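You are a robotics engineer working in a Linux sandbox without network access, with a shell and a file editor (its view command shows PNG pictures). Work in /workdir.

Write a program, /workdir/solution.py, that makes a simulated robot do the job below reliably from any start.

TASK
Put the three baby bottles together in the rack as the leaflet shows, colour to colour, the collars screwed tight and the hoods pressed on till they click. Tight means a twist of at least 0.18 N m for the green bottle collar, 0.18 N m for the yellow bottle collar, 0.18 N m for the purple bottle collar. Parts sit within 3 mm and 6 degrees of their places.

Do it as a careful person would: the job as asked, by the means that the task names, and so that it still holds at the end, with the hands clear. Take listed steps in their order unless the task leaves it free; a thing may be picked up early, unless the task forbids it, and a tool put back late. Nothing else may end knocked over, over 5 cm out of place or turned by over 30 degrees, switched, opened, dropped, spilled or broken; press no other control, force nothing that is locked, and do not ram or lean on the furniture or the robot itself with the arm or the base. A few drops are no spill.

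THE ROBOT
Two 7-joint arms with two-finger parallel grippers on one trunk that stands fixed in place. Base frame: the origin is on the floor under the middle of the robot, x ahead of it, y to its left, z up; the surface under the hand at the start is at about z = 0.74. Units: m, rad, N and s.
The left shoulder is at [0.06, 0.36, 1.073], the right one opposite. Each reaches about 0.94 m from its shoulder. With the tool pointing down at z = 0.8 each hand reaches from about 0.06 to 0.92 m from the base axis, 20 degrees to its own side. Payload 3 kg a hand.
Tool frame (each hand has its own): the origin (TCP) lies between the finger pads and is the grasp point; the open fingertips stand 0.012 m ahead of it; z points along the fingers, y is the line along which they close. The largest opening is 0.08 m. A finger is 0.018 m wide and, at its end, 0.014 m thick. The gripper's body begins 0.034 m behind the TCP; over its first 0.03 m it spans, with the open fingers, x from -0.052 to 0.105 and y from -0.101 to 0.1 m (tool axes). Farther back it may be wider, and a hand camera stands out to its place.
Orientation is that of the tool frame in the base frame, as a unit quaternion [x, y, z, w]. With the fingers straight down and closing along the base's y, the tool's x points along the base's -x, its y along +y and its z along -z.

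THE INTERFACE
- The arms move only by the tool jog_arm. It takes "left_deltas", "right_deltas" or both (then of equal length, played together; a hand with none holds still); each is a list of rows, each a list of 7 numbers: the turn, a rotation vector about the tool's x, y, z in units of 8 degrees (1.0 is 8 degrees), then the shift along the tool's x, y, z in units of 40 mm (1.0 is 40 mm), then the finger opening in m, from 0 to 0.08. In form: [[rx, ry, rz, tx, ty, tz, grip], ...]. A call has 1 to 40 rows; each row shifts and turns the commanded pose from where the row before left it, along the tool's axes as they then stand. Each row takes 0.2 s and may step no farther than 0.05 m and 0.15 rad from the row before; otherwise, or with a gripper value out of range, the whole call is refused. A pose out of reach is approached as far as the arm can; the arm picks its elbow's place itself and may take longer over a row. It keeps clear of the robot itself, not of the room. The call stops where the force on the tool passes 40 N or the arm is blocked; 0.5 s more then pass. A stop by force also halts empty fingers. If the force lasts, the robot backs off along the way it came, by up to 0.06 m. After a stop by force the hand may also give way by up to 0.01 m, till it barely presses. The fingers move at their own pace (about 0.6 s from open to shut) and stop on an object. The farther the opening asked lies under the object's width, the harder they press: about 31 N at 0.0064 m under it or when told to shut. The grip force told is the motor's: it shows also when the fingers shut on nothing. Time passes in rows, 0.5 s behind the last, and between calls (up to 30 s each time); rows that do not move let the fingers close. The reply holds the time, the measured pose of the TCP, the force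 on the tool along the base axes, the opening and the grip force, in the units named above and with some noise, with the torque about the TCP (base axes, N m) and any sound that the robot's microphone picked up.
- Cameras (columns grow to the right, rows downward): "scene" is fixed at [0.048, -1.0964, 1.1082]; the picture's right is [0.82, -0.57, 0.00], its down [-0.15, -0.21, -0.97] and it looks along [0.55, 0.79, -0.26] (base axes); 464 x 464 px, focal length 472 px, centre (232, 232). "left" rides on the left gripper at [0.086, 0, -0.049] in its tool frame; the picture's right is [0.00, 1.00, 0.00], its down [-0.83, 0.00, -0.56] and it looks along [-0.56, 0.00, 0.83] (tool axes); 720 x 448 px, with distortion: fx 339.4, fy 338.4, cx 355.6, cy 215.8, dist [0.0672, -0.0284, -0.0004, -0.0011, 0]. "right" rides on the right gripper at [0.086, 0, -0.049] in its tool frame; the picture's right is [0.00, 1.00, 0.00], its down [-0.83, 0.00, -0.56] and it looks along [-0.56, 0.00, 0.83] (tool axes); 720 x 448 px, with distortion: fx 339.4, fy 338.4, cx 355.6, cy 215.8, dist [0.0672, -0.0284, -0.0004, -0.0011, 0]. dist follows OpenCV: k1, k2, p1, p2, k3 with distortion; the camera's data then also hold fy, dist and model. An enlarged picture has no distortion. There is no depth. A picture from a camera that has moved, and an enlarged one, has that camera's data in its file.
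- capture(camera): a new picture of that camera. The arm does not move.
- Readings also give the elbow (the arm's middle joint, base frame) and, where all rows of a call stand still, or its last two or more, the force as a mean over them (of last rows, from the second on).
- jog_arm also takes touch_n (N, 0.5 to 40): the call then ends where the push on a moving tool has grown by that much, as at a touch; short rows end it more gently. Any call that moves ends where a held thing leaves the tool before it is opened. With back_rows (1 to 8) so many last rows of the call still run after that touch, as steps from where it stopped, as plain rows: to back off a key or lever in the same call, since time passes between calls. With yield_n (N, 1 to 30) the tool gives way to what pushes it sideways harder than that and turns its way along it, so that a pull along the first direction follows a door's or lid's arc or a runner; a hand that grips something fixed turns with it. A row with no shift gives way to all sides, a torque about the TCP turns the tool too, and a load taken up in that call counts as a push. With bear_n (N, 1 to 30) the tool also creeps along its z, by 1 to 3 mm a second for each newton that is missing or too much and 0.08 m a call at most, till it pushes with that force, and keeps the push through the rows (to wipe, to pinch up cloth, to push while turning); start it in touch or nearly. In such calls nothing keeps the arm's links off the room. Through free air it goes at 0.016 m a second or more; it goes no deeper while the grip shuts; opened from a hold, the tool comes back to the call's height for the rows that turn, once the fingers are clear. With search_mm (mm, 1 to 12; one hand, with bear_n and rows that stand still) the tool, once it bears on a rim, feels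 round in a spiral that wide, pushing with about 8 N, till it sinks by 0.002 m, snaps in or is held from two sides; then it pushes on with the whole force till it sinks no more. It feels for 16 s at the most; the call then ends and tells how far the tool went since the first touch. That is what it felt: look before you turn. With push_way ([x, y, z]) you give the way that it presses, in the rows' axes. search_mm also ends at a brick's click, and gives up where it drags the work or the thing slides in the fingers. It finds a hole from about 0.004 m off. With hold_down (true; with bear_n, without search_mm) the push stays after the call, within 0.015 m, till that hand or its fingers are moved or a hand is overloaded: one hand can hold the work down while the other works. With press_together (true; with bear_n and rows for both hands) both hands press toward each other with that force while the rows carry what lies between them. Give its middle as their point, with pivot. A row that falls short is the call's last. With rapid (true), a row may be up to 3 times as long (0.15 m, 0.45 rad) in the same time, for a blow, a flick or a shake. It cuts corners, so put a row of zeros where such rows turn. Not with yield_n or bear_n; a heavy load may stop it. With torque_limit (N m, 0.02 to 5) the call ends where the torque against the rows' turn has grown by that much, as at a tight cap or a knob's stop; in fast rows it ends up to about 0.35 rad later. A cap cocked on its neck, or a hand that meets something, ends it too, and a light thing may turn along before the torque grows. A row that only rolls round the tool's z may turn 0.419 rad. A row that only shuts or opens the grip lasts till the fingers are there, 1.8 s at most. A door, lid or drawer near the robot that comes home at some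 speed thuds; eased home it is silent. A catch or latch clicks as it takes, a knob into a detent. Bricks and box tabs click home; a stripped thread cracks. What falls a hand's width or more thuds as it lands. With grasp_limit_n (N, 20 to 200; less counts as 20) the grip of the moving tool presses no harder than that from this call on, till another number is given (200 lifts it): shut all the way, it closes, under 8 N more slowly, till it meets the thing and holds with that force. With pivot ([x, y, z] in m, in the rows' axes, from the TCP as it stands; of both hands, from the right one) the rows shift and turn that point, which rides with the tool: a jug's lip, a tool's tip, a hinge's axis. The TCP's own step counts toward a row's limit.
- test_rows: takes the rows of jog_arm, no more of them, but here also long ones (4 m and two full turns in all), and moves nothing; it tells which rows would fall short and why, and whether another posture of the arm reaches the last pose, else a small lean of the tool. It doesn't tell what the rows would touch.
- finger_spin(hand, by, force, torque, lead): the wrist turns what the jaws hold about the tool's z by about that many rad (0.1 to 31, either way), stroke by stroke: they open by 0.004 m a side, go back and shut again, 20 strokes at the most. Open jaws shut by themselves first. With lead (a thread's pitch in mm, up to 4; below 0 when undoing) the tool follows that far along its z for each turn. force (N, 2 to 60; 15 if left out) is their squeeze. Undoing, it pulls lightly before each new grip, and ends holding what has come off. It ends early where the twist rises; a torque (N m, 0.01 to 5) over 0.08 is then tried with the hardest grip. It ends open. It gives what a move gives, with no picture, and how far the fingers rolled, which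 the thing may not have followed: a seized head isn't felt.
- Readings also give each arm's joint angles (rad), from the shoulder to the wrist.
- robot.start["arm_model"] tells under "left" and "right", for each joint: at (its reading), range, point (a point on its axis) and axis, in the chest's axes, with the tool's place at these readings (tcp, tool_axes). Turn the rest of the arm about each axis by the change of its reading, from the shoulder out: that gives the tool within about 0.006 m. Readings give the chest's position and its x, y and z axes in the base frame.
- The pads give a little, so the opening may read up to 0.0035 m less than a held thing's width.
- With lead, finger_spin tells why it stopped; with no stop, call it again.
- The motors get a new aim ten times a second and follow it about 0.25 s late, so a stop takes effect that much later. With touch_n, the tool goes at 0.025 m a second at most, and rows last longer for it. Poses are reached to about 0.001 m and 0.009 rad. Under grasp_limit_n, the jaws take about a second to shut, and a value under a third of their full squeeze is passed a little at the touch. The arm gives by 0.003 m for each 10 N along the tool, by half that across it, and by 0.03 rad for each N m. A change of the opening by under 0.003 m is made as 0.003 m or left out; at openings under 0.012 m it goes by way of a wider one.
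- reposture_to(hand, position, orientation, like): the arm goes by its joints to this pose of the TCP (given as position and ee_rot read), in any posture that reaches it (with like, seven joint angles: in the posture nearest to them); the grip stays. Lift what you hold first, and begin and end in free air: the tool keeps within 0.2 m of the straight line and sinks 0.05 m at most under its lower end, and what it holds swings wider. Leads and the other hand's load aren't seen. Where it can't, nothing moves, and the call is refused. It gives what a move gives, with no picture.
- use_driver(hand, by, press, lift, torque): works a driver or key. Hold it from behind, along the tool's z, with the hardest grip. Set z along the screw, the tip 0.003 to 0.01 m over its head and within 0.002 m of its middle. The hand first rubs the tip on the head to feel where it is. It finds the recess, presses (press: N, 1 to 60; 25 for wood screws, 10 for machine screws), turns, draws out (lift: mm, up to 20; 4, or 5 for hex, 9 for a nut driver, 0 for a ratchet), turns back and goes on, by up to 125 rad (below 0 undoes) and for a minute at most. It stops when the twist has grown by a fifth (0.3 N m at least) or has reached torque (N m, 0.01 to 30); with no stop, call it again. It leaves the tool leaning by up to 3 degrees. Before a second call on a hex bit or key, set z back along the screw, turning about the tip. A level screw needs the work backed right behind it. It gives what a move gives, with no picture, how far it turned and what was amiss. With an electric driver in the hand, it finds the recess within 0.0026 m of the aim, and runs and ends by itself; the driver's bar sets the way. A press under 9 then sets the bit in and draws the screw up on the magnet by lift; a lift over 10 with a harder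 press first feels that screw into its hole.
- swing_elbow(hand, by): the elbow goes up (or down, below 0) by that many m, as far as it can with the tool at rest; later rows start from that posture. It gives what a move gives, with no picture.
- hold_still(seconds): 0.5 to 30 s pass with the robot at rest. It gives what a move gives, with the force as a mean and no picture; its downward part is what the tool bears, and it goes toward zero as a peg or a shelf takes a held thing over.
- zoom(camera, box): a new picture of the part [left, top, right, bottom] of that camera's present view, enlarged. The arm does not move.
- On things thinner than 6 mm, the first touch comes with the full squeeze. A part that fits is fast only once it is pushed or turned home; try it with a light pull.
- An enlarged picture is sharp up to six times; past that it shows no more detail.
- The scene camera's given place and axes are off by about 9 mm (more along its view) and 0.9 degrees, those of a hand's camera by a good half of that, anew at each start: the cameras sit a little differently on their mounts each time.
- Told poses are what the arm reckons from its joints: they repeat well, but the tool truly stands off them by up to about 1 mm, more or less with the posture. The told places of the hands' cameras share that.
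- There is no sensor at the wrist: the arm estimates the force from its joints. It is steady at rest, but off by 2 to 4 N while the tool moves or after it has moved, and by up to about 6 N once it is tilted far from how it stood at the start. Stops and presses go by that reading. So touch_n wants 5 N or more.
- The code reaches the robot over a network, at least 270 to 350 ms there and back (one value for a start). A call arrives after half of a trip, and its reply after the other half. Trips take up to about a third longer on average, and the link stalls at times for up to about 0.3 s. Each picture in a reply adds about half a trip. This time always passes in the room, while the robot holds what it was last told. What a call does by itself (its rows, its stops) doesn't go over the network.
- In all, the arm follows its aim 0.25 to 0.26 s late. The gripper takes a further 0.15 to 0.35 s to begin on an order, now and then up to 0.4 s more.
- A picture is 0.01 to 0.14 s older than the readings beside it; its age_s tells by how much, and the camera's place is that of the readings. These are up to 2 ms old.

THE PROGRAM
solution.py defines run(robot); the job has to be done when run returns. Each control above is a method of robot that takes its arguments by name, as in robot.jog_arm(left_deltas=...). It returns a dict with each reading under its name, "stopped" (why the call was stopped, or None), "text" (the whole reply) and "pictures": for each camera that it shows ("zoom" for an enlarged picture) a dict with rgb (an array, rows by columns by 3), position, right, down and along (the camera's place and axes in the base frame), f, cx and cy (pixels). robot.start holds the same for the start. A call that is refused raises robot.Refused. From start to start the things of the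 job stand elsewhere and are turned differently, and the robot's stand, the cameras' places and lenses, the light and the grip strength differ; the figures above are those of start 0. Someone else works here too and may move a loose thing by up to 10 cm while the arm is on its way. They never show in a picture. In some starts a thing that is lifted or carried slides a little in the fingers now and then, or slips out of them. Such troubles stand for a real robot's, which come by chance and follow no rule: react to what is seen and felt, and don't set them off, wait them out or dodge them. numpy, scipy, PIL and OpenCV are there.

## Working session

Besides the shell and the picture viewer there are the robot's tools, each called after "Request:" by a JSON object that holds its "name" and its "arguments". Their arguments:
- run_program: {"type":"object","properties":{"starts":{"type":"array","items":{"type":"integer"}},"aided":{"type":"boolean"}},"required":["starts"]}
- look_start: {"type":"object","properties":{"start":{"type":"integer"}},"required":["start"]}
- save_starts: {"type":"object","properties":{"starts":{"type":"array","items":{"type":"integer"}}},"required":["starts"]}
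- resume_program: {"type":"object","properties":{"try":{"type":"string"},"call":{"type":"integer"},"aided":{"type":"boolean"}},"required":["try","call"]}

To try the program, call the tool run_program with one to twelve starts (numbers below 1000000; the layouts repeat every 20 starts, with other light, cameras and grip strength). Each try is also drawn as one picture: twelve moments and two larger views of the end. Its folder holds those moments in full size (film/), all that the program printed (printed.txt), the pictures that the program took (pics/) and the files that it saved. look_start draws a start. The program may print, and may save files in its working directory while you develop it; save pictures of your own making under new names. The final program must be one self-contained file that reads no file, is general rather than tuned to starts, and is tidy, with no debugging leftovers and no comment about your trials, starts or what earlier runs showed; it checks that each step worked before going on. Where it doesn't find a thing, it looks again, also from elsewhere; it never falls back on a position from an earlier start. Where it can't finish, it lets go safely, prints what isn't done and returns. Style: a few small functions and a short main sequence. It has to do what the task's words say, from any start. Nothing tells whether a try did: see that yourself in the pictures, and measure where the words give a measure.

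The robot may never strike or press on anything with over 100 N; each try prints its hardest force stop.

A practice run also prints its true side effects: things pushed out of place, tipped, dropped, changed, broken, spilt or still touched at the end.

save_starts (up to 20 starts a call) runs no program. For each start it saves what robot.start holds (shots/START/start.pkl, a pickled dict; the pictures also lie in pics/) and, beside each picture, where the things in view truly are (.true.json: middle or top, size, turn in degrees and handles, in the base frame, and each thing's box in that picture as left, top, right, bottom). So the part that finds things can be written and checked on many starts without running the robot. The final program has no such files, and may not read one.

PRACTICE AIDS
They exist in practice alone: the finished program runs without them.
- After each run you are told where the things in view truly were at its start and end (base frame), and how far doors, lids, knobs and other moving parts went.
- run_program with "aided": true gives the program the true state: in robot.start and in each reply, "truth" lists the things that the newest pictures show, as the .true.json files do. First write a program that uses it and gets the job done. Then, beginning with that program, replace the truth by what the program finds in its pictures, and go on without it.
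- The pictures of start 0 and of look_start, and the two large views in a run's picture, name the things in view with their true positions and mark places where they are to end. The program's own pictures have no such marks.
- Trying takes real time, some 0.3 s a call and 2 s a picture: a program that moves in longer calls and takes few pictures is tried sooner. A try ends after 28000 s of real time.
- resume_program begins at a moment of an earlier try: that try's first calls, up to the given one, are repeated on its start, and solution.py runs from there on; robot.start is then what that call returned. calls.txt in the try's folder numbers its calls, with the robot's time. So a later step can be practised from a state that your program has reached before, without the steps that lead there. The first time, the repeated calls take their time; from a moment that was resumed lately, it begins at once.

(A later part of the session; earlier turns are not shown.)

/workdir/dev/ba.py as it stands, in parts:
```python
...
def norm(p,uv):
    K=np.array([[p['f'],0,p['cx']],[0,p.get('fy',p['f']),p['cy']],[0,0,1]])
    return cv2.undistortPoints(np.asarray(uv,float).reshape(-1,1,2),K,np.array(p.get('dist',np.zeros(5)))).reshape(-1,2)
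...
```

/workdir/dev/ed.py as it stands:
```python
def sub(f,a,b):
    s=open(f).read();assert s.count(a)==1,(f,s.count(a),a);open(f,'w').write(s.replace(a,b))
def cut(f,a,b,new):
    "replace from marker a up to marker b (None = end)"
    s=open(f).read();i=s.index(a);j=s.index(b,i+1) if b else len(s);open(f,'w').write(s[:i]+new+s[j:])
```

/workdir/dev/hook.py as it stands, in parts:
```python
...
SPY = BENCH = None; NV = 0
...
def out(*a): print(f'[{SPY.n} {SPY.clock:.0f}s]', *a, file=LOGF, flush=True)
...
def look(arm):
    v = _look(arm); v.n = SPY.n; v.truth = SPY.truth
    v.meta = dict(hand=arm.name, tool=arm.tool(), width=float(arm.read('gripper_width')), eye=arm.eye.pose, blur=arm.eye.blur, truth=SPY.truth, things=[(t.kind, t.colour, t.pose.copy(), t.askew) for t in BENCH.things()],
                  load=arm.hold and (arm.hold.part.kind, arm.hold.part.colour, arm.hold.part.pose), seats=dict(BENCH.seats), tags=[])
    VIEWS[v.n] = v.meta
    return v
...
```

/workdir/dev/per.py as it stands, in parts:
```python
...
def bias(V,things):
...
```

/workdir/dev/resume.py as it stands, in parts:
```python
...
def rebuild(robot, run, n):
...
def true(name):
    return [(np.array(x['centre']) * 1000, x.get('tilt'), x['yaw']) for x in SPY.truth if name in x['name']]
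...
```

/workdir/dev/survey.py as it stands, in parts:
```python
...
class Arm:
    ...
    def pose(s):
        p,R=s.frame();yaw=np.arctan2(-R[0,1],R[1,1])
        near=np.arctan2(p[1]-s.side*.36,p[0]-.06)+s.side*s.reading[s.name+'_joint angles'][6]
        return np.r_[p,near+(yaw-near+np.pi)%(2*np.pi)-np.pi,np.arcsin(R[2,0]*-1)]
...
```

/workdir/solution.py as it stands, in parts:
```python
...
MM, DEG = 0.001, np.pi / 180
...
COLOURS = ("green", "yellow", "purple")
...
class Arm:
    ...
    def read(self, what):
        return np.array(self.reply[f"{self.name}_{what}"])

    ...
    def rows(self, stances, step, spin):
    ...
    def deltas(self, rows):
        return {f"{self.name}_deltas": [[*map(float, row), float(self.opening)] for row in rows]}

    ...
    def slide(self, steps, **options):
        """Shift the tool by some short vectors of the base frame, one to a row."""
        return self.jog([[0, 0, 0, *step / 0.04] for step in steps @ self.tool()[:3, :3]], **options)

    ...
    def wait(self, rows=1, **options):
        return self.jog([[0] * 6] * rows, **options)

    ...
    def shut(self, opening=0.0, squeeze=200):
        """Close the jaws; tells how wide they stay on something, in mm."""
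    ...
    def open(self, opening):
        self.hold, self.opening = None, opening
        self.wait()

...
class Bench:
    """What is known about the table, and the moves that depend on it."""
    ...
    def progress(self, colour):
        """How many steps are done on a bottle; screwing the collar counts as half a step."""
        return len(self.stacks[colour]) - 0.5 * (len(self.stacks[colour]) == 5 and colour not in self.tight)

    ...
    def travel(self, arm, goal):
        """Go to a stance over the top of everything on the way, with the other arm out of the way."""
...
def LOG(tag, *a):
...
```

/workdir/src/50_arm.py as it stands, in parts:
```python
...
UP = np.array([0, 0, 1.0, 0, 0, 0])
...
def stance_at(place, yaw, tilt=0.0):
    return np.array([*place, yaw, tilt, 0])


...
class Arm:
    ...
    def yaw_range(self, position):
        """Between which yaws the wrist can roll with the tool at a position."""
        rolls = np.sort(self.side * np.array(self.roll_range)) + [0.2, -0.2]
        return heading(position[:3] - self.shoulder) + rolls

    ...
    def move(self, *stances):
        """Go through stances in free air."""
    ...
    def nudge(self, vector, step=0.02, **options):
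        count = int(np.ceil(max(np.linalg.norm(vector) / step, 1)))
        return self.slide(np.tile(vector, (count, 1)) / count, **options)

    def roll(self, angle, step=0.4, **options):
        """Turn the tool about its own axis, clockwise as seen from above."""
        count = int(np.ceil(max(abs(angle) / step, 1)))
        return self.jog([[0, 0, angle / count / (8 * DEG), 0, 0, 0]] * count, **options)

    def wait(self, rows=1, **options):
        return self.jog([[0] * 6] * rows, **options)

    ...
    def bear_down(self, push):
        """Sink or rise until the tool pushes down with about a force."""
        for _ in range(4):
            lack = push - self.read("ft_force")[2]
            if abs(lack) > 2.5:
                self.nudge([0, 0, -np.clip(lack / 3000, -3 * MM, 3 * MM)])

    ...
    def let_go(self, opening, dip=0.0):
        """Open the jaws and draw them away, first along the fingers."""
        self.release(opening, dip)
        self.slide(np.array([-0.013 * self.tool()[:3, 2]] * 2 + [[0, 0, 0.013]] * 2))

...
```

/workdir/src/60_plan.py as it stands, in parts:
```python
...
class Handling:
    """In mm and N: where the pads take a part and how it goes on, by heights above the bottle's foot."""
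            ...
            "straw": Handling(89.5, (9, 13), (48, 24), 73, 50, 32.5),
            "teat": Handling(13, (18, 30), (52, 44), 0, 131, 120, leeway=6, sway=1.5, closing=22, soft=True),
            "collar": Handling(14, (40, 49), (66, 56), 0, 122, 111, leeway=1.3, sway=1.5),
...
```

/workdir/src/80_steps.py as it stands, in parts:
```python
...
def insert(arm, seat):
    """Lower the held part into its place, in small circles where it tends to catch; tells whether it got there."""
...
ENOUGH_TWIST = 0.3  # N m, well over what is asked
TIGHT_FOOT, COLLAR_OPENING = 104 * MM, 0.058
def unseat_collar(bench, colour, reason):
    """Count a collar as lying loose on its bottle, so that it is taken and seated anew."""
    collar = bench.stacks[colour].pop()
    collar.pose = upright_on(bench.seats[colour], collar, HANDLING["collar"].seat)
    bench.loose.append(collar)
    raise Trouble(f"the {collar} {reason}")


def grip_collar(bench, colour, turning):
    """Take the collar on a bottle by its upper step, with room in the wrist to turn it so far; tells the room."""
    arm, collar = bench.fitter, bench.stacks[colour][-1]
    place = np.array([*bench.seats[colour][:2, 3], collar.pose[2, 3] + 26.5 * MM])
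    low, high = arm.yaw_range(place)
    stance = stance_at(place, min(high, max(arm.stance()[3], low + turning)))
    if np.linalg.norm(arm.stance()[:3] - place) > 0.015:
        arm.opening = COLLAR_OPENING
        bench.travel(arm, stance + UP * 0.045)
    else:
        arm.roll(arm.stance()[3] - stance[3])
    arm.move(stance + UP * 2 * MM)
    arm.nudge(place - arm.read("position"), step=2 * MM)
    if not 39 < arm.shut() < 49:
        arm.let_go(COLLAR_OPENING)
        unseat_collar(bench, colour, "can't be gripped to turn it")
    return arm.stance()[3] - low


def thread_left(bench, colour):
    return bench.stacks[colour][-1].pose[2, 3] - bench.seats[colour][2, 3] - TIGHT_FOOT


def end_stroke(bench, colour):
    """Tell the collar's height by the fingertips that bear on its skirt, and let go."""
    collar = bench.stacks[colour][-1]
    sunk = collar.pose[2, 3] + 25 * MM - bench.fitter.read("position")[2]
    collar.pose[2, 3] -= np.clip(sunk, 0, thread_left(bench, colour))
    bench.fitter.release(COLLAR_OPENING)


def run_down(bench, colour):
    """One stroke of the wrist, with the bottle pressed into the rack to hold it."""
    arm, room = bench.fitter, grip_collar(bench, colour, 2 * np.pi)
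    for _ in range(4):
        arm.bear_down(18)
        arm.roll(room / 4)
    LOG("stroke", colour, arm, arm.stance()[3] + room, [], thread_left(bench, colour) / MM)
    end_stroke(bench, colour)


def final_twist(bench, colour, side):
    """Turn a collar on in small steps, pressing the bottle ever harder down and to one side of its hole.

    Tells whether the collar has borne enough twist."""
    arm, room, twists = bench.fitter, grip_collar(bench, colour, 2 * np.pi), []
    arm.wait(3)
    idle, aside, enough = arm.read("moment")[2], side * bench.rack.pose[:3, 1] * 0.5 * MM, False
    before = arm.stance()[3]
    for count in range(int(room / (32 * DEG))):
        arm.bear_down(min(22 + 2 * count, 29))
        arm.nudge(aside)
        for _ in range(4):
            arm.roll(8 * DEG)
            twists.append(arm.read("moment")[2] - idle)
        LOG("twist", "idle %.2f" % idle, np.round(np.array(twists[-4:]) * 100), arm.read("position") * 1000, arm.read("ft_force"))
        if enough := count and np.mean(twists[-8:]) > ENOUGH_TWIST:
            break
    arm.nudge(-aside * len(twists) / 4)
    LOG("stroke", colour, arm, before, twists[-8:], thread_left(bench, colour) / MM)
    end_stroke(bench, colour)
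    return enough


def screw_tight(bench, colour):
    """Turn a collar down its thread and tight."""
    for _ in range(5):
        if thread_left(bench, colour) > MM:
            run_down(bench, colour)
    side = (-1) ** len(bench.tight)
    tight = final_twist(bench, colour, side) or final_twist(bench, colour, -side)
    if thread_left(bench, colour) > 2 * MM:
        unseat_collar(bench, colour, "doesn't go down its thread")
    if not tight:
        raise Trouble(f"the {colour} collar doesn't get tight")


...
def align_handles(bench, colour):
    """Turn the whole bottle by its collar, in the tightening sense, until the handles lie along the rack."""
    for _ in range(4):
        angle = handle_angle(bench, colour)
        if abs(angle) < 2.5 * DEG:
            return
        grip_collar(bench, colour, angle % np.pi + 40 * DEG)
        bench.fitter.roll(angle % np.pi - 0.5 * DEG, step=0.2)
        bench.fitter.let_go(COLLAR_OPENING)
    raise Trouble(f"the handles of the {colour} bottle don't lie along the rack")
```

```bash
cd /workdir; for s in 100 103 113; do echo == $s; grep -E "stroke|twist|force" runs/038_start$s/log.txt | cut -c1-190 | head -40; done
```

```text
== 100
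[288 496s]   SHORT right goal [ 341.7 -481.6  820.2] [ 94.  -50.8  -0. ] at [ 361.3 -455.8  839.4] [ 83.1 -42.2  -0.4] [-1.669, 1.065, 1.515, 2.817, -1.688, 1.775, -0.309] clock: 495.7 | lef
[434 741s] stroke green turned 305 [] left 7.0 [592.3 -75.2 881.7] [-0.5  0.5 15.4] w 41.1
[453 767s] stroke green turned 305 [] left 4.7 [592.1 -74.3 879.1] [ 1.4  1.9 15. ] w 41.1
[471 792s] stroke green turned 305 [] left 2.1 [591.4 -74.9 875.6] [-1.   0.6 12.1] w 41.1
[490 816s] twist idle -0.18 [18. 20. 19. 12.] [592.2 -74.1 874.7] [-0.6  0.8 14.7]
[497 823s] twist idle -0.18 [13. 15. 34. 53.] [592.7 -73.6 874. ] [-1.8 -3.  22.6]
[503 829s] twist idle -0.18 [73. 29. 82. 63.] [591.6 -73.9 874.4] [-7.8 -2.8 27.8]
[504 830s] stroke green turned 96 [13. 15. 34. 53. 73. 29. 82. 63.] left -0.0 [591.5 -73.9 874.4] [-5.8 -1.2 25.5] w 41.1
[559 916s] stroke yellow turned 305 [] left 7.0 [ 592.4 -199.5  881.1] [-1.9  0.  17.2] w 41.1
[577 940s] stroke yellow turned 304 [] left 4.1 [ 592.2 -198.6  878.1] [ 0.8  1.1 13.8] w 41.1
[595 965s] stroke yellow turned 305 [] left 1.1 [ 592.9 -198.9  874.6] [-0.5  0.4 15.1] w 41.1
[614 990s] twist idle -0.13 [33. 17.  3. 36.] [ 593.4 -198.4  874.3] [ 1.1 -0.6 17.6]
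[620 996s] twist idle -0.13 [42. 17. 37. 49.] [ 592.9 -199.1  874.2] [ 0.7  1.4 19.6]
[626 1002s]   STOP stopped in row 1 (right hand): the force on the tool passed its limit at 40 N (the readings are from after the stop) [] {} [0.5941, -0.1992, 0.8759] [-2.5, 2.0, 5.3] 0.041
[626 1002s] twist idle -0.13 [33. 42. 55. -4.] [ 594.1 -199.2  875.9] [-2.5  2.   5.3]
[627 1003s] stroke yellow turned 90 [42. 17. 37. 49. 33. 42. 55. -4.] left -0.0 [ 594.2 -198.7  875.9] [-2.8 -0.7  6.9] w 41.1
[678 1086s] stroke purple turned 305 [] left 7.0 [ 591.  -326.4  881.9] [-0.7 -0.8 16.5] w 41.6
[695 1110s] stroke purple turned 305 [] left 4.9 [ 590.7 -326.   880. ] [-2.6  0.6 15.6] w 41.1
[714 1136s] stroke purple turned 305 [] left 3.0 [ 591.6 -324.7  875.4] [ 0.3  0.8 16.7] w 41.1
[733 1160s] twist idle 0.08 [  6. -25. -20.   2.] [ 592.3 -324.1  874.8] [ 0.8  0.4 15.5]
[739 1166s] twist idle 0.08 [  0.   2. -12.  31.] [ 593.  -323.2  873.9] [-1.2  0.2 22.8]
[748 1175s] twist idle 0.08 [27. 21. 15. 16.] [ 592.3 -323.5  873.9] [ 0.   0.8 22.8]
[755 1182s] twist idle 0.08 [20. 64. 36. 25.] [ 591.5 -323.5  873.8] [-6.   0.7 35.8]
[761 1188s] twist idle 0.08 [37. 41. 16. 49.] [ 591.8 -323.3  873.9] [-7.3 -1.2 28.4]
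[762 1189s] stroke purple turned 160 [20. 64. 36. 25. 37. 41. 16. 49.] left -0.0 [ 591.7 -324.2  873.9] [-3.   3.3 24. ] w 41.1
== 103
[248 469s]   SHORT right goal [ 413.7 -412.9  821.7] [-98.1  30.2  -0. ] at [ 435.2 -179.6  818.2] [-35.8  15.3   0. ] [1.998, -1.714, -1.689, 2.621, -1.977, 1.772, 2.075] clock: 468.9 | lef
[414 774s] stroke green turned 305 [] left 7.0 [592.1 -74.9 881.8] [-2.6  0.5 17. ] w 42.1
[432 801s] stroke green turned 305 [] left 4.8 [591.9 -74.7 879.8] [-2.2 -0.1 16.1] w 41.9
[450 828s] stroke green turned 305 [] left 2.8 [591.2 -75.1 876.4] [-6.  -0.2 16.2] w 41.6
[469 855s] twist idle 0.27 [-9. -5.  4.  9.] [591.9 -73.8 875.6] [-4.3 -0.8 19. ]
[475 861s]   STOP stopped in row 1 (right hand): the force on the tool passed its limit at 40 N (the readings are from after the stop) [] {} [0.5925, -0.074, 0.8763] [-2.5, 0.0, 4.4] 0.041
[477 864s] twist idle 0.27 [  2. -13.  -3.  -2.] [592.8 -74.  876.2] [-3.2  1.1  4.5]
[486 873s] twist idle 0.27 [34. 51. 33. 20.] [592.8 -73.  874.4] [-11.   -4.1  24. ]
[488 876s]   STOP stopped in row 1 (right hand): the force on the tool passed its limit at 41 N (the readings are from after the stop) [] {} [0.5932, -0.0733, 0.8761] [-4.4, -0.8, 7.3] 0.041
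[492 880s] twist idle 0.27 [-19.  -7.  -2. -17.] [593.5 -73.4 875.9] [-0.9  0.6  5.6]
[501 890s] twist idle 0.27 [31. 43. 49. 27.] [593.2 -72.4 874.7] [-11.1  -4.6  28.6]
[506 896s] twist idle 0.27 [59. 50. 41. 63.] [593.5 -72.2 874.7] [-9.7 -2.8 24.5]
[507 897s] stroke green turned 184 [31. 43. 49. 27. 59. 50. 41. 63.] left -0.0 [593.4 -72.9 874.5] [-11.   -1.   28.3] w 41.2
[560 992s] stroke yellow turned 305 [] left 7.0 [ 591.2 -199.4  881.9] [-0.8 -0.4 14.8] w 41.6
[577 1018s] stroke yellow turned 305 [] left 4.9 [ 592.2 -198.3  880.2] [ 1.1  1.7 11.1] w 41.9
[595 1046s] stroke yellow turned 305 [] left 3.2 [ 591.1 -199.5  875.2] [-0.9  0.2 12.1] w 41.0
[613 1072s] twist idle 0.11 [10. 15. 16. 12.] [ 591.7 -198.5  875.3] [-1.5 -0.1 15.5]
[620 1079s] twist idle 0.11 [10. 25. 14.  6.] [ 593.4 -200.2  874.4] [ 1.  -2.7 21.7]
[626 1086s] twist idle 0.11 [26. 40. 21. 35.] [ 593.3 -200.1  874.2] [-0.5 -2.3 28. ]
[631 1091s] twist idle 0.11 [22. 17. 23. 29.] [ 593.3 -199.7  874.3] [-1.3  0.8 27.7]
[636 1097s] twist idle 0.11 [29. 27. 38. 16.] [ 593.2 -199.3  874.2] [-0.3  4.6 28.2]
[641 1102s] twist idle 0.11 [30. 31. 44. 62.] [ 593.  -199.1  874.3] [-0.7  4.2 30.4]
[642 1103s] stroke yellow turned 192 [29. 27. 38. 16. 30. 31. 44. 62.] left -0.0 [ 593.3 -198.8  874.2] [-0.5  0.6 27.4] w 41.0
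[694 1196s] stroke purple turned 305 [] left 7.0 [ 591.  -325.6  881.7] [-0.5  1.4 12.2] w 41.0
[710 1221s] stroke purple turned 305 [] left 4.7 [ 590.7 -325.7  879.8] [-0.1 -1.1  9.9] w 41.0
[727 1247s] stroke purple turned 305 [] left 2.8 [ 591.2 -324.5  875.1] [ 0.6  1.7 12.4] w 41.0
[746 1274s] twist idle 0.13 [ 7.  4. 10.  1.] [ 591.7 -323.   874.6] [-2.8 -0.1 17.7]
[752 1280s] twist idle 0.13 [19. 21. 23. 30.] [ 592.  -322.7  874.4] [-2.   0.2 20.3]
[759 1288s] twist idle 0.13 [45. 25. 43. 30.] [ 592.4 -322.6  874.3] [ 0.2  2.7 22.1]
[765 1294s] twist idle 0.13 [32. 45. 32. 37.] [ 593.1 -322.6  874.2] [-3.3  1.8 32.5]
[766 1296s] stroke purple turned 128 [45. 25. 43. 30. 32. 45. 32. 37.] left -0.0 [ 593.1 -322.8  874.2] [-0.5  4.3 26.1] w 41.0
== 113
[437 810s] stroke green turned 305 [] left 7.0 [641.6  76.  881. ] [-0.3  0.2 14.2] w 41.0
[457 838s] stroke green turned 305 [] left 4.0 [641.4  75.5 878.8] [-0.6 -2.5 16.8] w 41.0
[476 866s] stroke green turned 304 [] left 1.8 [639.9  76.1 874.5] [-1.5  0.  14.1] w 41.2
[495 893s] twist idle -0.04 [ 7. 15. 28. 41.] [640.8  76.8 875.5] [-2.4 -2.4 13.1]
[504 902s] twist idle -0.04 [43. 63. 70. 48.] [641.7  76.6 874. ] [-2.9 -6.8 24.5]
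[505 904s] stroke green turned 64 [ 7. 15. 28. 41. 43. 63. 70. 48.] left -0.0 [641.7  76.3 874. ] [-2.3 -3.6 23.3] w 41.2
[559 996s] stroke yellow turned 305 [] left 7.0 [641.5 -49.1 882. ] [-2.3  1.9 13.5] w 41.6
[578 1024s] stroke yellow turned 305 [] left 5.0 [642.1 -50.1 880. ] [-1.2 -0.4 16.2] w 41.0
[596 1052s] stroke yellow turned 305 [] left 3.0 [640.6 -51.  878.5] [-2.9 -2.7 16.8] w 40.9
[616 1082s] stroke yellow turned 305 [] left 1.5 [642.4 -49.8 874.5] [ 0.4  1.1 16. ] w 41.2
[636 1109s] twist idle 0.10 [14. 29. 13. -6.] [641.3 -48.5 874.6] [-2.4  1.7 14.9]
[643 1117s] twist idle 0.10 [ 8. -1. 26. 17.] [642.3 -48.9 873.9] [-0.7  0.  22.6]
[649 1123s] twist idle 0.10 [13. 13. 16. 18.] [642.5 -49.4 873.8] [-2.   1.5 22.1]
[655 1130s] twist idle 0.10 [41. 31. 29. 41.] [642.5 -49.2 873.8] [-3.4  0.3 29.5]
[660 1135s] twist idle 0.10 [19. 28. 40. 30.] [642.3 -49.5 873.9] [-2.4  2.8 26. ]
[661 1137s] stroke yellow turned 160 [41. 31. 29. 41. 19. 28. 40. 30.] left -0.0 [642.4 -49.1 873.9] [-4.5 -1.4 28.9] w 41.2
[716 1228s] stroke purple turned 305 [] left 7.0 [ 642.2 -174.6  881.3] [-1.2  0.6 18.1] w 41.0
[734 1255s] stroke purple turned 305 [] left 4.3 [ 642.3 -174.7  879.1] [-0.4  0.6 15. ] w 41.0
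[752 1282s] stroke purple turned 305 [] left 2.1 [ 642.  -174.2  874.4] [ 0.5  1.7 15.3] w 41.2
[771 1308s] twist idle 0.06 [-2. -2. 17. 16.] [ 641.4 -173.5  874.6] [-2.2  0.  12.6]
[772 1309s]   STOP stopped in row 1 (right hand): the force on the tool passed its limit at 40 N (the readings are from after the stop) [] {} [0.6427, -0.1739, 0.8757] [-2.9, -1.3, 4.3] 0.04
[780 1318s] twist idle 0.06 [52. 30. 17. 19.] [ 643.1 -173.6  874.3] [-4.5 -1.4 20.2]
[788 1326s] twist idle 0.06 [52. 22. 55. 36.] [ 643.2 -173.8  874.2] [-8.8 -5.5 27.8]
[789 1328s] stroke purple turned 96 [52. 30. 17. 19. 52. 22. 55. 36.] left -0.0 [ 643.  -174.3  874.1] [-8.  -0.7 26.5] w 41.4
```

```bash
cd /workdir; cat dev/sm.py; python dev/sm.py 038 220 | grep -v "force on the tool" | head -90; grep -h "heard" runs/038*/log.txt | grep -o "heard: [a-z, ]*" | sort | uniq -c
```

```text
import sys,re,glob,numpy as np
for d in sorted(glob.glob(f'/workdir/runs/{sys.argv[1]}_*')):
    try: L=open(d+'/log.txt').read().split('\n')
    except FileNotFoundError: print(d,'no log');continue
    tw=[round(np.mean([float(x) for x in m.group(1).split()])) for l in L if 'stroke' in l for m in [re.search(r'turned \S+ \[([^\]]+)\]',l)] if m]
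    print('==',d[14:],'twists',tw,'passes',sum('passed' in l for l in L),'tests',sum('  test' in l for l in L),'retry',sum(' depth ' in l for l in L)-15,[l for l in L if 'end real' in l])
    for l in L:
        if re.search('PRINT|SHORT|SLID|Traceback|Error|ASKEW',l) or ('STOP' in l and 'touch [' not in l): print('  ',l[:int(sys.argv[2]) if len(sys.argv)>2 else 150])
== 038_start100 twists [45, 34, 36] passes 6 tests 7 retry 0 ['[848 1316s] end real 2946 cpu 30']
   [288 496s]   SHORT right goal [ 341.7 -481.6  820.2] [ 94.  -50.8  -0. ] at [ 361.3 -455.8  839.4] [ 83.1 -42.2  -0.4] [-1.669, 1.065, 1.515, 2.817, -1.688, 1.775, -0.309] clock: 495.7 | left_position: [0.3588, 0.5798, 1
   [288 496s] PRINT Trouble: the right arm fell short
== 038_start101 twists [41, 33, 42] passes 6 tests 1 retry 0 ['[837 1377s] end real 2920 cpu 33']
   [294 530s] grip SLID blue straw [-1.2 -0.   2. ] lean 0.6 sup 0.68/1.00 pic 294 err [ 1.6  0.5 -1.5] tilt 0.5/2 | before err [ 0.2 -0.8 -0.7] tilt 0.3/2 [45.2 40.2 -0.3]
== 038_start103 twists [45, 35, 36] passes 6 tests 4 retry 0 ['[869 1460s] end real 3356 cpu 41']
   [167 320s] PRINT Trouble: the purple ring left the fingers
   [248 469s]   SHORT right goal [ 413.7 -412.9  821.7] [-98.1  30.2  -0. ] at [ 435.2 -179.6  818.2] [-35.8  15.3   0. ] [1.998, -1.714, -1.689, 2.621, -1.977, 1.772, 2.075] clock: 468.9 | left_position: [0.3588, 0.5799, 1
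   [248 469s] PRINT Trouble: the right arm fell short
   [315 595s] PRINT Trouble: the beige teat isn't where it was
== 038_start105 twists [30, 33, 41] passes 7 tests 0 retry 1 ['[876 1415s] end real 3026 cpu 34']
   [366 652s]   STOP stopped in row 1 (right hand): the held thing left the tool [] {'grasp_limit_n': 200} [0.5041, -0.1812, 0.7559] [-1.1, -0.8, -0.6] 0.0197
   [389 688s]   STOP stopped in row 1 (right hand): the held thing left the tool [] {'grasp_limit_n': 200} [0.541, 0.0198, 0.7562] [0.4, -0.3, 0.2] 0.0224
   [412 726s]   STOP stopped in row 1 (right hand): the held thing left the tool [] {'grasp_limit_n': 200} [0.513, -0.1182, 0.756] [0.5, -1.6, -2.2] 0.0196
== 038_start113 twists [39, 32, 35] passes 7 tests 0 retry 0 ['[877 1469s] end real 3368 cpu 32']
== 038_start116 twists [53, 46, 31] passes 2 tests 0 retry 0 ['[766 1248s] end real 2784 cpu 29']
   [191 340s] grip SLID blue straw [ 1.2  0.  -0.6] lean -0.0 sup 0.72/1.00 pic 191 err [-0.9 -0.8 -0.3] tilt 0.1/1 | before err [ 0.4 -0.8  0. ] tilt 0.1/1 [-0.2 40.1  0.1]
   [292 517s]   STOP stopped in row 3 (right hand): the held thing left the tool [] {} [0.5029, -0.5542, 0.7787] [0.2, 0.3, 0.0] 0.0215
   [292 517s] PRINT Trouble: the beige teat left the fingers
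== 038_start118 twists [32, 36, 33] passes 6 tests 0 retry 1 ['[919 1485s] end real 3366 cpu 31']
   [288 513s]   STOP stopped in row 1 (right hand): the held thing left the tool [] {'grasp_limit_n': 200} [0.3291, -0.183, 0.756] [0.9, -2.3, 1.5] 0.0183
   [293 520s] PRINT Trouble: the jaws didn't get hold of the beige teat
   [309 550s]   STOP stopped in row 1 (right hand): the held thing left the tool [] {} [0.5575, 0.0722, 0.7572] [-0.4, -1.6, 3.5] 0.0229
   [330 585s]   STOP stopped in row 1 (right hand): the held thing left the tool [] {'grasp_limit_n': 200} [0.3306, -0.1811, 0.7557] [-1.9, -0.8, 2.2] 0.0183
   [353 623s]   STOP stopped in row 1 (right hand): the held thing left the tool [] {'grasp_limit_n': 200} [0.4939, 0.0425, 0.7553] [-0.2, -0.7, 0.9] 0.0212
   [493 844s] PRINT Trouble: the yellow collar isn't where it was
== 038_start122 twists [44, 46, 48] passes 6 tests 0 retry 0 ['[873 1384s] end real 2973 cpu 38']
   [248 442s] grip SLID blue straw [ 2.6  0.  -1.5] lean -1.5 sup 0.28/1.00 pic 248 err [-2.4 -0.6 -0.7] tilt 1.4/1 | before err [-0.1 -0.6 -0.2] tilt 0.2/1 [ 0.  40.   0.1]
   [288 510s] grip SLID blue straw [ 1.2 -0.  -0.4] lean -0.3 sup 0.37/1.00 pic 288 err [-1.6  0.3 -0.6] tilt 0.2/0 | before err [-0.7 -0.3  0. ] tilt 0.1/0 [-30.   50.   -0.1]
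     24 heard: snap
```

```bash
cd /workdir; grep -E "picked beige|beige teat left|hold of the beige" runs/038*/log.txt runs/035*/log.txt | sed 's/runs.//; s/.log.txt//' | awk '{print $1,$2,$3,$NF}' | column -c 200; sed -n '/\[283 /,/\[335 /p' runs/038_start118/log.txt | cut -c1-200 | head -20; grep -B3 -A6 "teat left" runs/038_start116/log.txt | cut -c1-200
```

```text
[283 504s] follow beige teat [ 329.6 -182.6  759. ] sup 0.95 seen 0.99 pic 283 err [0.6 0.4 0. ] tilt 0.0/0
[288 513s]   STOP stopped in row 1 (right hand): the held thing left the tool [] {'grasp_limit_n': 200} [0.3291, -0.183, 0.756] [0.9, -2.3, 1.5] 0.0183
[289 514s] picked beige teat  right [ 329.1 -182.9  756.2] [37.7  0.1  0.3] slant 0 open 52 cost 0.3 w 21.9
[293 520s] PRINT Trouble: the jaws didn't get hold of the beige teat
[303 541s] follow beige teat [557.4  73.1 759. ] sup 0.97 seen 0.99 pic 303 err [0.4 0.1 0. ] tilt 0.0/0
[308 549s] picked beige teat  right [557.4  72.5 756.1] [37.6 -0.3 -0. ] slant 0 open 52 cost 0.4 w 21.1
[309 550s]   STOP stopped in row 1 (right hand): the held thing left the tool [] {} [0.5575, 0.0722, 0.7572] [-0.4, -1.6, 3.5] 0.0229
[312 553s] aim blue straw off [-0.8  0.2  0. ] sup 0.96 seen 0.73 pic 312 err [-0.1  0.1  0. ] tilt 0.0/0 | load err [ 0.5 -0.6  0.3] tilt 0.2/0
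[315 557s] entry [-0.2  0.1 -3.1] F [-0.9 -1.3  0.8]
[316 566s] depth [ 0.1 -0.2  1. ] F [-2.5 -2.2  8.5]
[322 573s] inspect beige teat off [-0.6  0.3  0. ] sup 1.00 seen 0.99 pic 322 err [ 0.3 -0.7  0. ] tilt 0.0/0
[325 576s] follow beige teat [ 330.1 -181.6  759. ] sup 0.97 seen 0.99 pic 325 err [0.1 0.4 0. ] tilt 0.0/0
[330 585s]   STOP stopped in row 1 (right hand): the held thing left the tool [] {'grasp_limit_n': 200} [0.3306, -0.1811, 0.7557] [-1.9, -0.8, 2.2] 0.0183
[331 586s] picked beige teat  right [ 330.6 -181.1  755.8] [37.9  0.   0.1] slant 0 open 52 cost 0.3 w 22.8
[335 590s] aim blue straw off [ 0.8 -0.5  0. ] sup 0.97 seen 0.70 pic 335 err [-0.1  0.1  0. ] tilt 0.0/0 | load err [ 1.1 -0.2 -0.4] tilt 0.1/0
[286 508s] follow beige teat [ 503.1 -554.2  759. ] sup 0.99 seen 0.99 pic 286 err [ 0.1 -1.2  0. ] tilt 0.0/0
[291 516s] picked beige teat  right [ 502.9 -554.2  756. ] [-22.5  -0.2   0.1] slant 0 open 52 cost 0.5 w 23.4
[292 517s]   STOP stopped in row 3 (right hand): the held thing left the tool [] {} [0.5029, -0.5542, 0.7787] [0.2, 0.3, 0.0] 0.0215
[292 517s] PRINT Trouble: the beige teat left the fingers
[303 542s] follow beige teat [526.2 177.8 759. ] sup 0.96 seen 0.99 pic 303 err [ 0.2 -0.2  0. ] tilt 0.0/0
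[308 550s] picked beige teat  right [526.3 177.5 756.3] [52.4  0.2 -0.2] slant 0 open 52 cost 0.6 w 23.0
[312 555s] aim blue straw off [ 0.7 -0.4  0. ] sup 0.99 seen 0.73 pic 312 err [-0.2 -0.3  0. ] tilt 0.0/0 | load err [ 0.3 -0.1  0.5] tilt 0.1/0
[315 559s] entry [-0.2 -0.4 -4.2] F [ 0.2  0.1 -1.7]
[316 568s] depth [-0.1  0.1  1.9] F [-1.4 -0.3  5.7]
[322 575s] inspect beige teat off [0.  0.2 0. ] sup 0.90 seen 0.99 pic 322 err [ 0.8 -0.2  0. ] tilt 0.0/0bash: column: command not found
```

```bash
cd /workdir; cat > /tmp/x.py <<'E'
def _run(robot):
    b = rebuild(robot, '038_start118', 286); arm = b.fitter; arm.opening = 0.052
    out(arm.read('position') * 1000, arm.read('gripper_width'))
    def watch(tag, n=6):
        R = []
        for k in range(n):
            arm.wait(2) if k % 2 else arm.slide(np.array([[0, 0, .002], [0, 0, -.002]]))
            R.append('%.1f/%.1f%s' % (arm.read('gripper_width') * 1000, arm.read('gripper_force'), '!' * bool(arm.reply['stopped'])))
        out(tag, *R)
    for closing, lim in ((22, 200), (24, 200), (20, 200), (18, 200), (16, 200), (0, 20), (20, 20), (22, 20)):
        arm.open(0.04); arm.wait(3)
        w = arm.shut(closing * MM, lim); out('shut', closing, lim, w, arm.read('gripper_force'), arm.reply['stopped'])
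        watch(f'{closing} {lim}')
    arm.open(0.052); arm.look(); out(true('teat'))
E
cat src/*.py dev/hook.py dev/resume.py /tmp/x.py > solution.py; sed -n 283,290p runs/038_start118/calls.txt
```

```text
283 504.8 s capture
284 506.1 s jog_arm
285 508.5 s jog_arm
286 509.8 s jog_arm
287 511.2 s jog_arm
288 512.8 s jog_arm
289 514.5 s jog_arm
290 515.5 s jog_arm
```

Request:
{"name": "resume_program", "arguments": {"try": "038_start118", "call": 286, "aided": true}}

```text
start 118: the program ran to its end; ended at 618 s after 83 calls; force stops 0; side effects: none; picture: runs/039_start118/film.png
truly, at the start (base frame, m): green banded baby bottle middle [0.489, 0.188, 0.799], turned 155.0 degrees; green handle ring middle [0.371, 0.247, 0.765], turned -6.0 degrees; vent straw middle [0.673, -0.581, 0.752], turned -117.0 degrees; bottle teat middle [0.329, -0.183, 0.759], turned -23.0 degrees; yellow banded baby bottle middle [0.415, 0.071, 0.799], turned 12.0 degrees; yellow handle ring middle [0.362, -0.059, 0.765], turned -139.0 degrees; vent straw middle [0.483, -0.554, 0.752], turned -159.0 degrees; bottle teat middle [0.557, 0.073, 0.759], turned -92.0 degrees; purple banded baby bottle middle [0.643, 0.262, 0.799], turned -33.0 degrees; purple handle ring middle [0.294, 0.107, 0.765], turned 100.0 degrees; vent straw middle [0.497, -0.713, 0.752], turned -91.0 degrees; bottle teat middle [0.494, 0.043, 0.759], turned -179.0 degrees; green bottle collar middle [0.345, -0.541, 0.75], turned 37.0 degrees; green bottle hood middle [0.34, -0.632, 0.764], turned 77.0 degrees; yellow bottle collar middle [0.316, -0.406, 0.75], turned -44.0 degrees; yellow bottle hood middle [0.407, -0.386, 0.764], turned 169.0 degrees
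truly, at the end (base frame, m): green banded baby bottle middle [0.541, -0.074, 0.807], turned 104.0 degrees; green handle ring middle [0.541, -0.075, 0.827], turned 90.0 degrees; bottle teat middle [0.329, -0.182, 0.759], turned -30.0 degrees; yellow banded baby bottle middle [0.54, -0.2, 0.807], turned -41.0 degrees; vent straw middle [0.54, -0.326, 0.83], turned 168.0 degrees; bottle teat middle [0.557, 0.073, 0.759], turned -92.0 degrees; purple banded baby bottle middle [0.541, -0.326, 0.807], turned -68.0 degrees; purple handle ring middle [0.54, -0.327, 0.827], turned 90.0 degrees; vent straw middle [0.54, -0.075, 0.83], turned -126.0 degrees; bottle teat middle [0.494, 0.043, 0.759], turned -179.0 degrees; green bottle collar middle [0.345, -0.541, 0.75], turned 37.0 degrees; green bottle hood middle [0.34, -0.632, 0.764], turned 77.0 degrees; yellow bottle collar middle [0.316, -0.406, 0.75], turned -44.0 degrees; purple bottle collar middle [0.291, -0.296, 0.75], turned 39.0 degrees; bottle rack middle [0.535, -0.2, 0.755], turned -90.0 degrees; drying stand middle [0.565, -0.51, 0.76], turned -90.0 degrees
```

```bash
cd /workdir; grep -v STOP runs/039_start118/log.txt | cut -c1-300
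```

```text
[0 0s] [ 329.4 -182.4  756. ] 0.0518
[5 516s] shut 22 200 21.3 10.5 None
[11 524s] 22 200 21.3/10.4 21.3/10.1 21.3/10.3 21.3/10.0 21.3/10.5 21.3/10.3
[15 529s] shut 24 200 23.5 16.6 None
[21 536s] 24 200 24.5/0.0! 24.4/2.8 24.3/1.4 24.3/1.9 24.3/1.9 24.3/2.2
[26 543s] shut 20 200 17.7 30.3 None
[32 550s] 20 200 17.7/30.7 17.7/30.7 17.7/30.8 17.7/31.1 17.7/30.6 17.7/30.9
[36 556s] shut 18 200 19.2 16.8 None
[42 564s] 18 200 19.6/13.9 19.6/14.4 19.6/14.7 19.6/14.5 19.6/14.6 19.6/14.8
[46 570s] shut 16 200 18.8 19.4 None
[52 577s] 16 200 18.8/19.6 18.8/19.9 18.8/19.5 18.8/19.9 18.8/20.1 18.8/19.7
[55 582s] shut 0 20 20.0 16.5 None
[61 590s] 0 20 19.1/17.5 19.1/17.9 19.1/17.5 19.1/17.7 19.1/17.4 19.1/17.9
[65 596s] shut 20 20 21.499999999999996 7.4 None
[71 603s] 20 20 21.5/8.1 21.5/7.3 21.5/7.8 21.5/7.7 21.5/7.9 21.5/8.1
[75 609s] shut 22 20 22.599999999999998 5.2 None
[81 616s] 22 20 22.6/5.3 22.6/4.7 22.6/4.7 22.6/5.4 22.6/4.9 22.6/5.2
[83 618s] [(array([ 329., -182.,  759.]), 0, -30.0), (array([557.,  73., 759.]), 0, -92.0), (array([494.,  43., 759.]), 0, -179.0)]
[83 618s] end real 152 cpu 1
```

```bash
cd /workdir
cat > /tmp/e.py <<'E'
import sys; sys.path.insert(0, 'dev')
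from ed import sub, cut
sub('src/60_plan.py', '''Handling(13, (18, 30), (52, 44), 0, 131, 120, leeway=6, sway=1.5, closing=22, soft=True)''',
 '''Handling(13, (17, 30), (52, 44), 0, 131, 120, leeway=6, sway=1.5, closing=20.5, squeeze=20, soft=True)''')
sub('src/50_arm.py', '''self.nudge([0, 0, -np.clip(lack / 3000, -3 * MM, 3 * MM)])''', '''self.nudge([0, 0, -np.clip(lack / 3300, -3 * MM, 2.4 * MM)], step=0.6 * MM)''')
sub('src/50_arm.py', '''    def wait(self''', '''    def twist(self, step):
        """Roll on in four steps; tells the mean torque against that, with the reading's bias."""
        readings = []
        for _ in range(4):
            self.roll(step)
            readings.append(self.read("moment")[2])
        return np.mean(readings)

    def wait(self''')
cut('src/80_steps.py', 'def grip_collar', 'def thread_left', '''def reach_collar(bench, colour, turning):
    """Bring the open jaws round the upper step of a collar, with room in the wrist to turn so far; tells the room."""
    arm, collar = bench.fitter, bench.stacks[colour][-1]
    place = np.array([*bench.seats[colour][:2, 3], collar.pose[2, 3] + 26.5 * MM])
    low, high = arm.yaw_range(place)
    stance = stance_at(place, min(high, max(arm.stance()[3], low + turning)))
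    if np.linalg.norm(arm.stance()[:3] - place) > 0.015:
        arm.opening = COLLAR_OPENING
        bench.travel(arm, stance + UP * 0.045)
    else:
        arm.roll(arm.stance()[3] - stance[3])
    arm.move(stance + UP * 2 * MM)
    arm.nudge(place - arm.read("position"), step=2 * MM)
    return arm.stance()[3] - low


def grip_collar(bench, colour):
    if not 39 < bench.fitter.shut() < 49:
        bench.fitter.let_go(COLLAR_OPENING)
        unseat_collar(bench, colour, "can't be gripped to turn it")


''')
cut('src/80_steps.py', 'def run_down', 'def screw_tight', '''def run_down(bench, colour):
    """One stroke of the wrist, with the bottle pressed into the rack to hold it."""
    arm, room = bench.fitter, reach_collar(bench, colour, 2 * np.pi)
    grip_collar(bench, colour)
    for _ in range(4):
        arm.bear_down(18)
        arm.roll(room / 4)
    LOG("stroke", colour, arm, arm.stance()[3] + room, [], thread_left(bench, colour) / MM)
    end_stroke(bench, colour)


def final_twist(bench, colour, side):
    """Turn a collar on in small steps, pressing the bottle ever harder down and to one side of its hole.

    Tells whether the collar has borne enough twist."""
    arm, aside, twists = bench.fitter, side * bench.rack.pose[:3, 1] * 0.5 * MM, [0.0]
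    room = reach_collar(bench, colour, 2 * np.pi) - 40 * DEG
    idle = np.mean([arm.twist(5 * DEG), arm.twist(5 * DEG)])
    grip_collar(bench, colour)
    before = arm.stance()[3]
    while np.mean(twists[-2:]) < ENOUGH_TWIST and len(twists) * 32 * DEG < room:
        arm.bear_down(min(20 + 2 * len(twists), 28))
        arm.nudge(aside)
        twists.append(arm.twist(8 * DEG) - idle)
        LOG("twist", "idle %.2f: %.2f" % (idle, twists[-1]), arm.read("position") * 1000, arm.read("ft_force"))
    arm.nudge(-aside * (len(twists) - 1))
    LOG("stroke", colour, arm, before, twists[-2:], thread_left(bench, colour) / MM)
    end_stroke(bench, colour)
    return np.mean(twists[-2:]) >= ENOUGH_TWIST


''')
sub('src/80_steps.py', '''        grip_collar(bench, colour, angle % np.pi + 40 * DEG)
''', '''        reach_collar(bench, colour, angle % np.pi + 40 * DEG)
        grip_collar(bench, colour)
''')
E
python /tmp/e.py; ./mk.sh; python -c "import ast;ast.parse(open('solution.py').read())"
```

```text
1665 solution.py
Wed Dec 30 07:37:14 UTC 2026
```

```bash
cd /workdir; cat > dev/fault.py <<'E'

# ======== practice only: open the jaws now and then in mid carry ========
RNG = np.random.default_rng(int(time.time() * 1000) % 100000); FAULT = 0.3; DOOM = [False]; STREAK = [0, None]
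_travel, _jog, _advance = Bench.travel, Arm.jog, advance
def travel(b, arm, goal):
    DOOM[0] = arm if arm.hold and STREAK[0] < 1 and RNG.random() < FAULT else False
    try: _travel(b, arm, goal)
    finally: DOOM[0] = False
def jog(arm, rows, **o):
    if DOOM[0] is arm and len(rows) > 5:
        DOOM[0] = False; k = int(RNG.integers(1, min(len(rows), 38) - 2)); rows = arm.deltas(rows[:k + 3]); key = next(iter(rows))
        for r in rows[key][k:]: r[6] = min(0.08, float(arm.read('gripper_width')) + 0.014)
        r = arm.robot.jog_arm(**rows); out('FAULT', arm.hold.part, arm.name, np.array(r[arm.name + '_position']) * 1000)
        return _jog(arm, [[0] * 6] * 5)
    return _jog(arm, rows, **o)
def advance(b, colour):
    state = sum(b.progress(c) for c in COLOURS)
    STREAK[:] = [STREAK[0] + 1 if state == STREAK[1] else 0, state]
    if STREAK[0] > 11: raise SPY.Refused('stuck')
    _advance(b, colour)
Bench.travel, Arm.jog = travel, jog
E
sed -i "s/'PRINT|SHORT|SLID|Traceback|Error|ASKEW'/'PRINT|SHORT|SLID|Traceback|Error|ASKEW|FAULT'/; s/round(np.mean(\[float(x) for x in m.group(1).split()\]))/round(np.mean([float(x) for x in m.group(1).split()]))/" dev/sm.py
cat src/*.py dev/hook.py dev/fault.py > solution.py
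```

```text
(no output)
```

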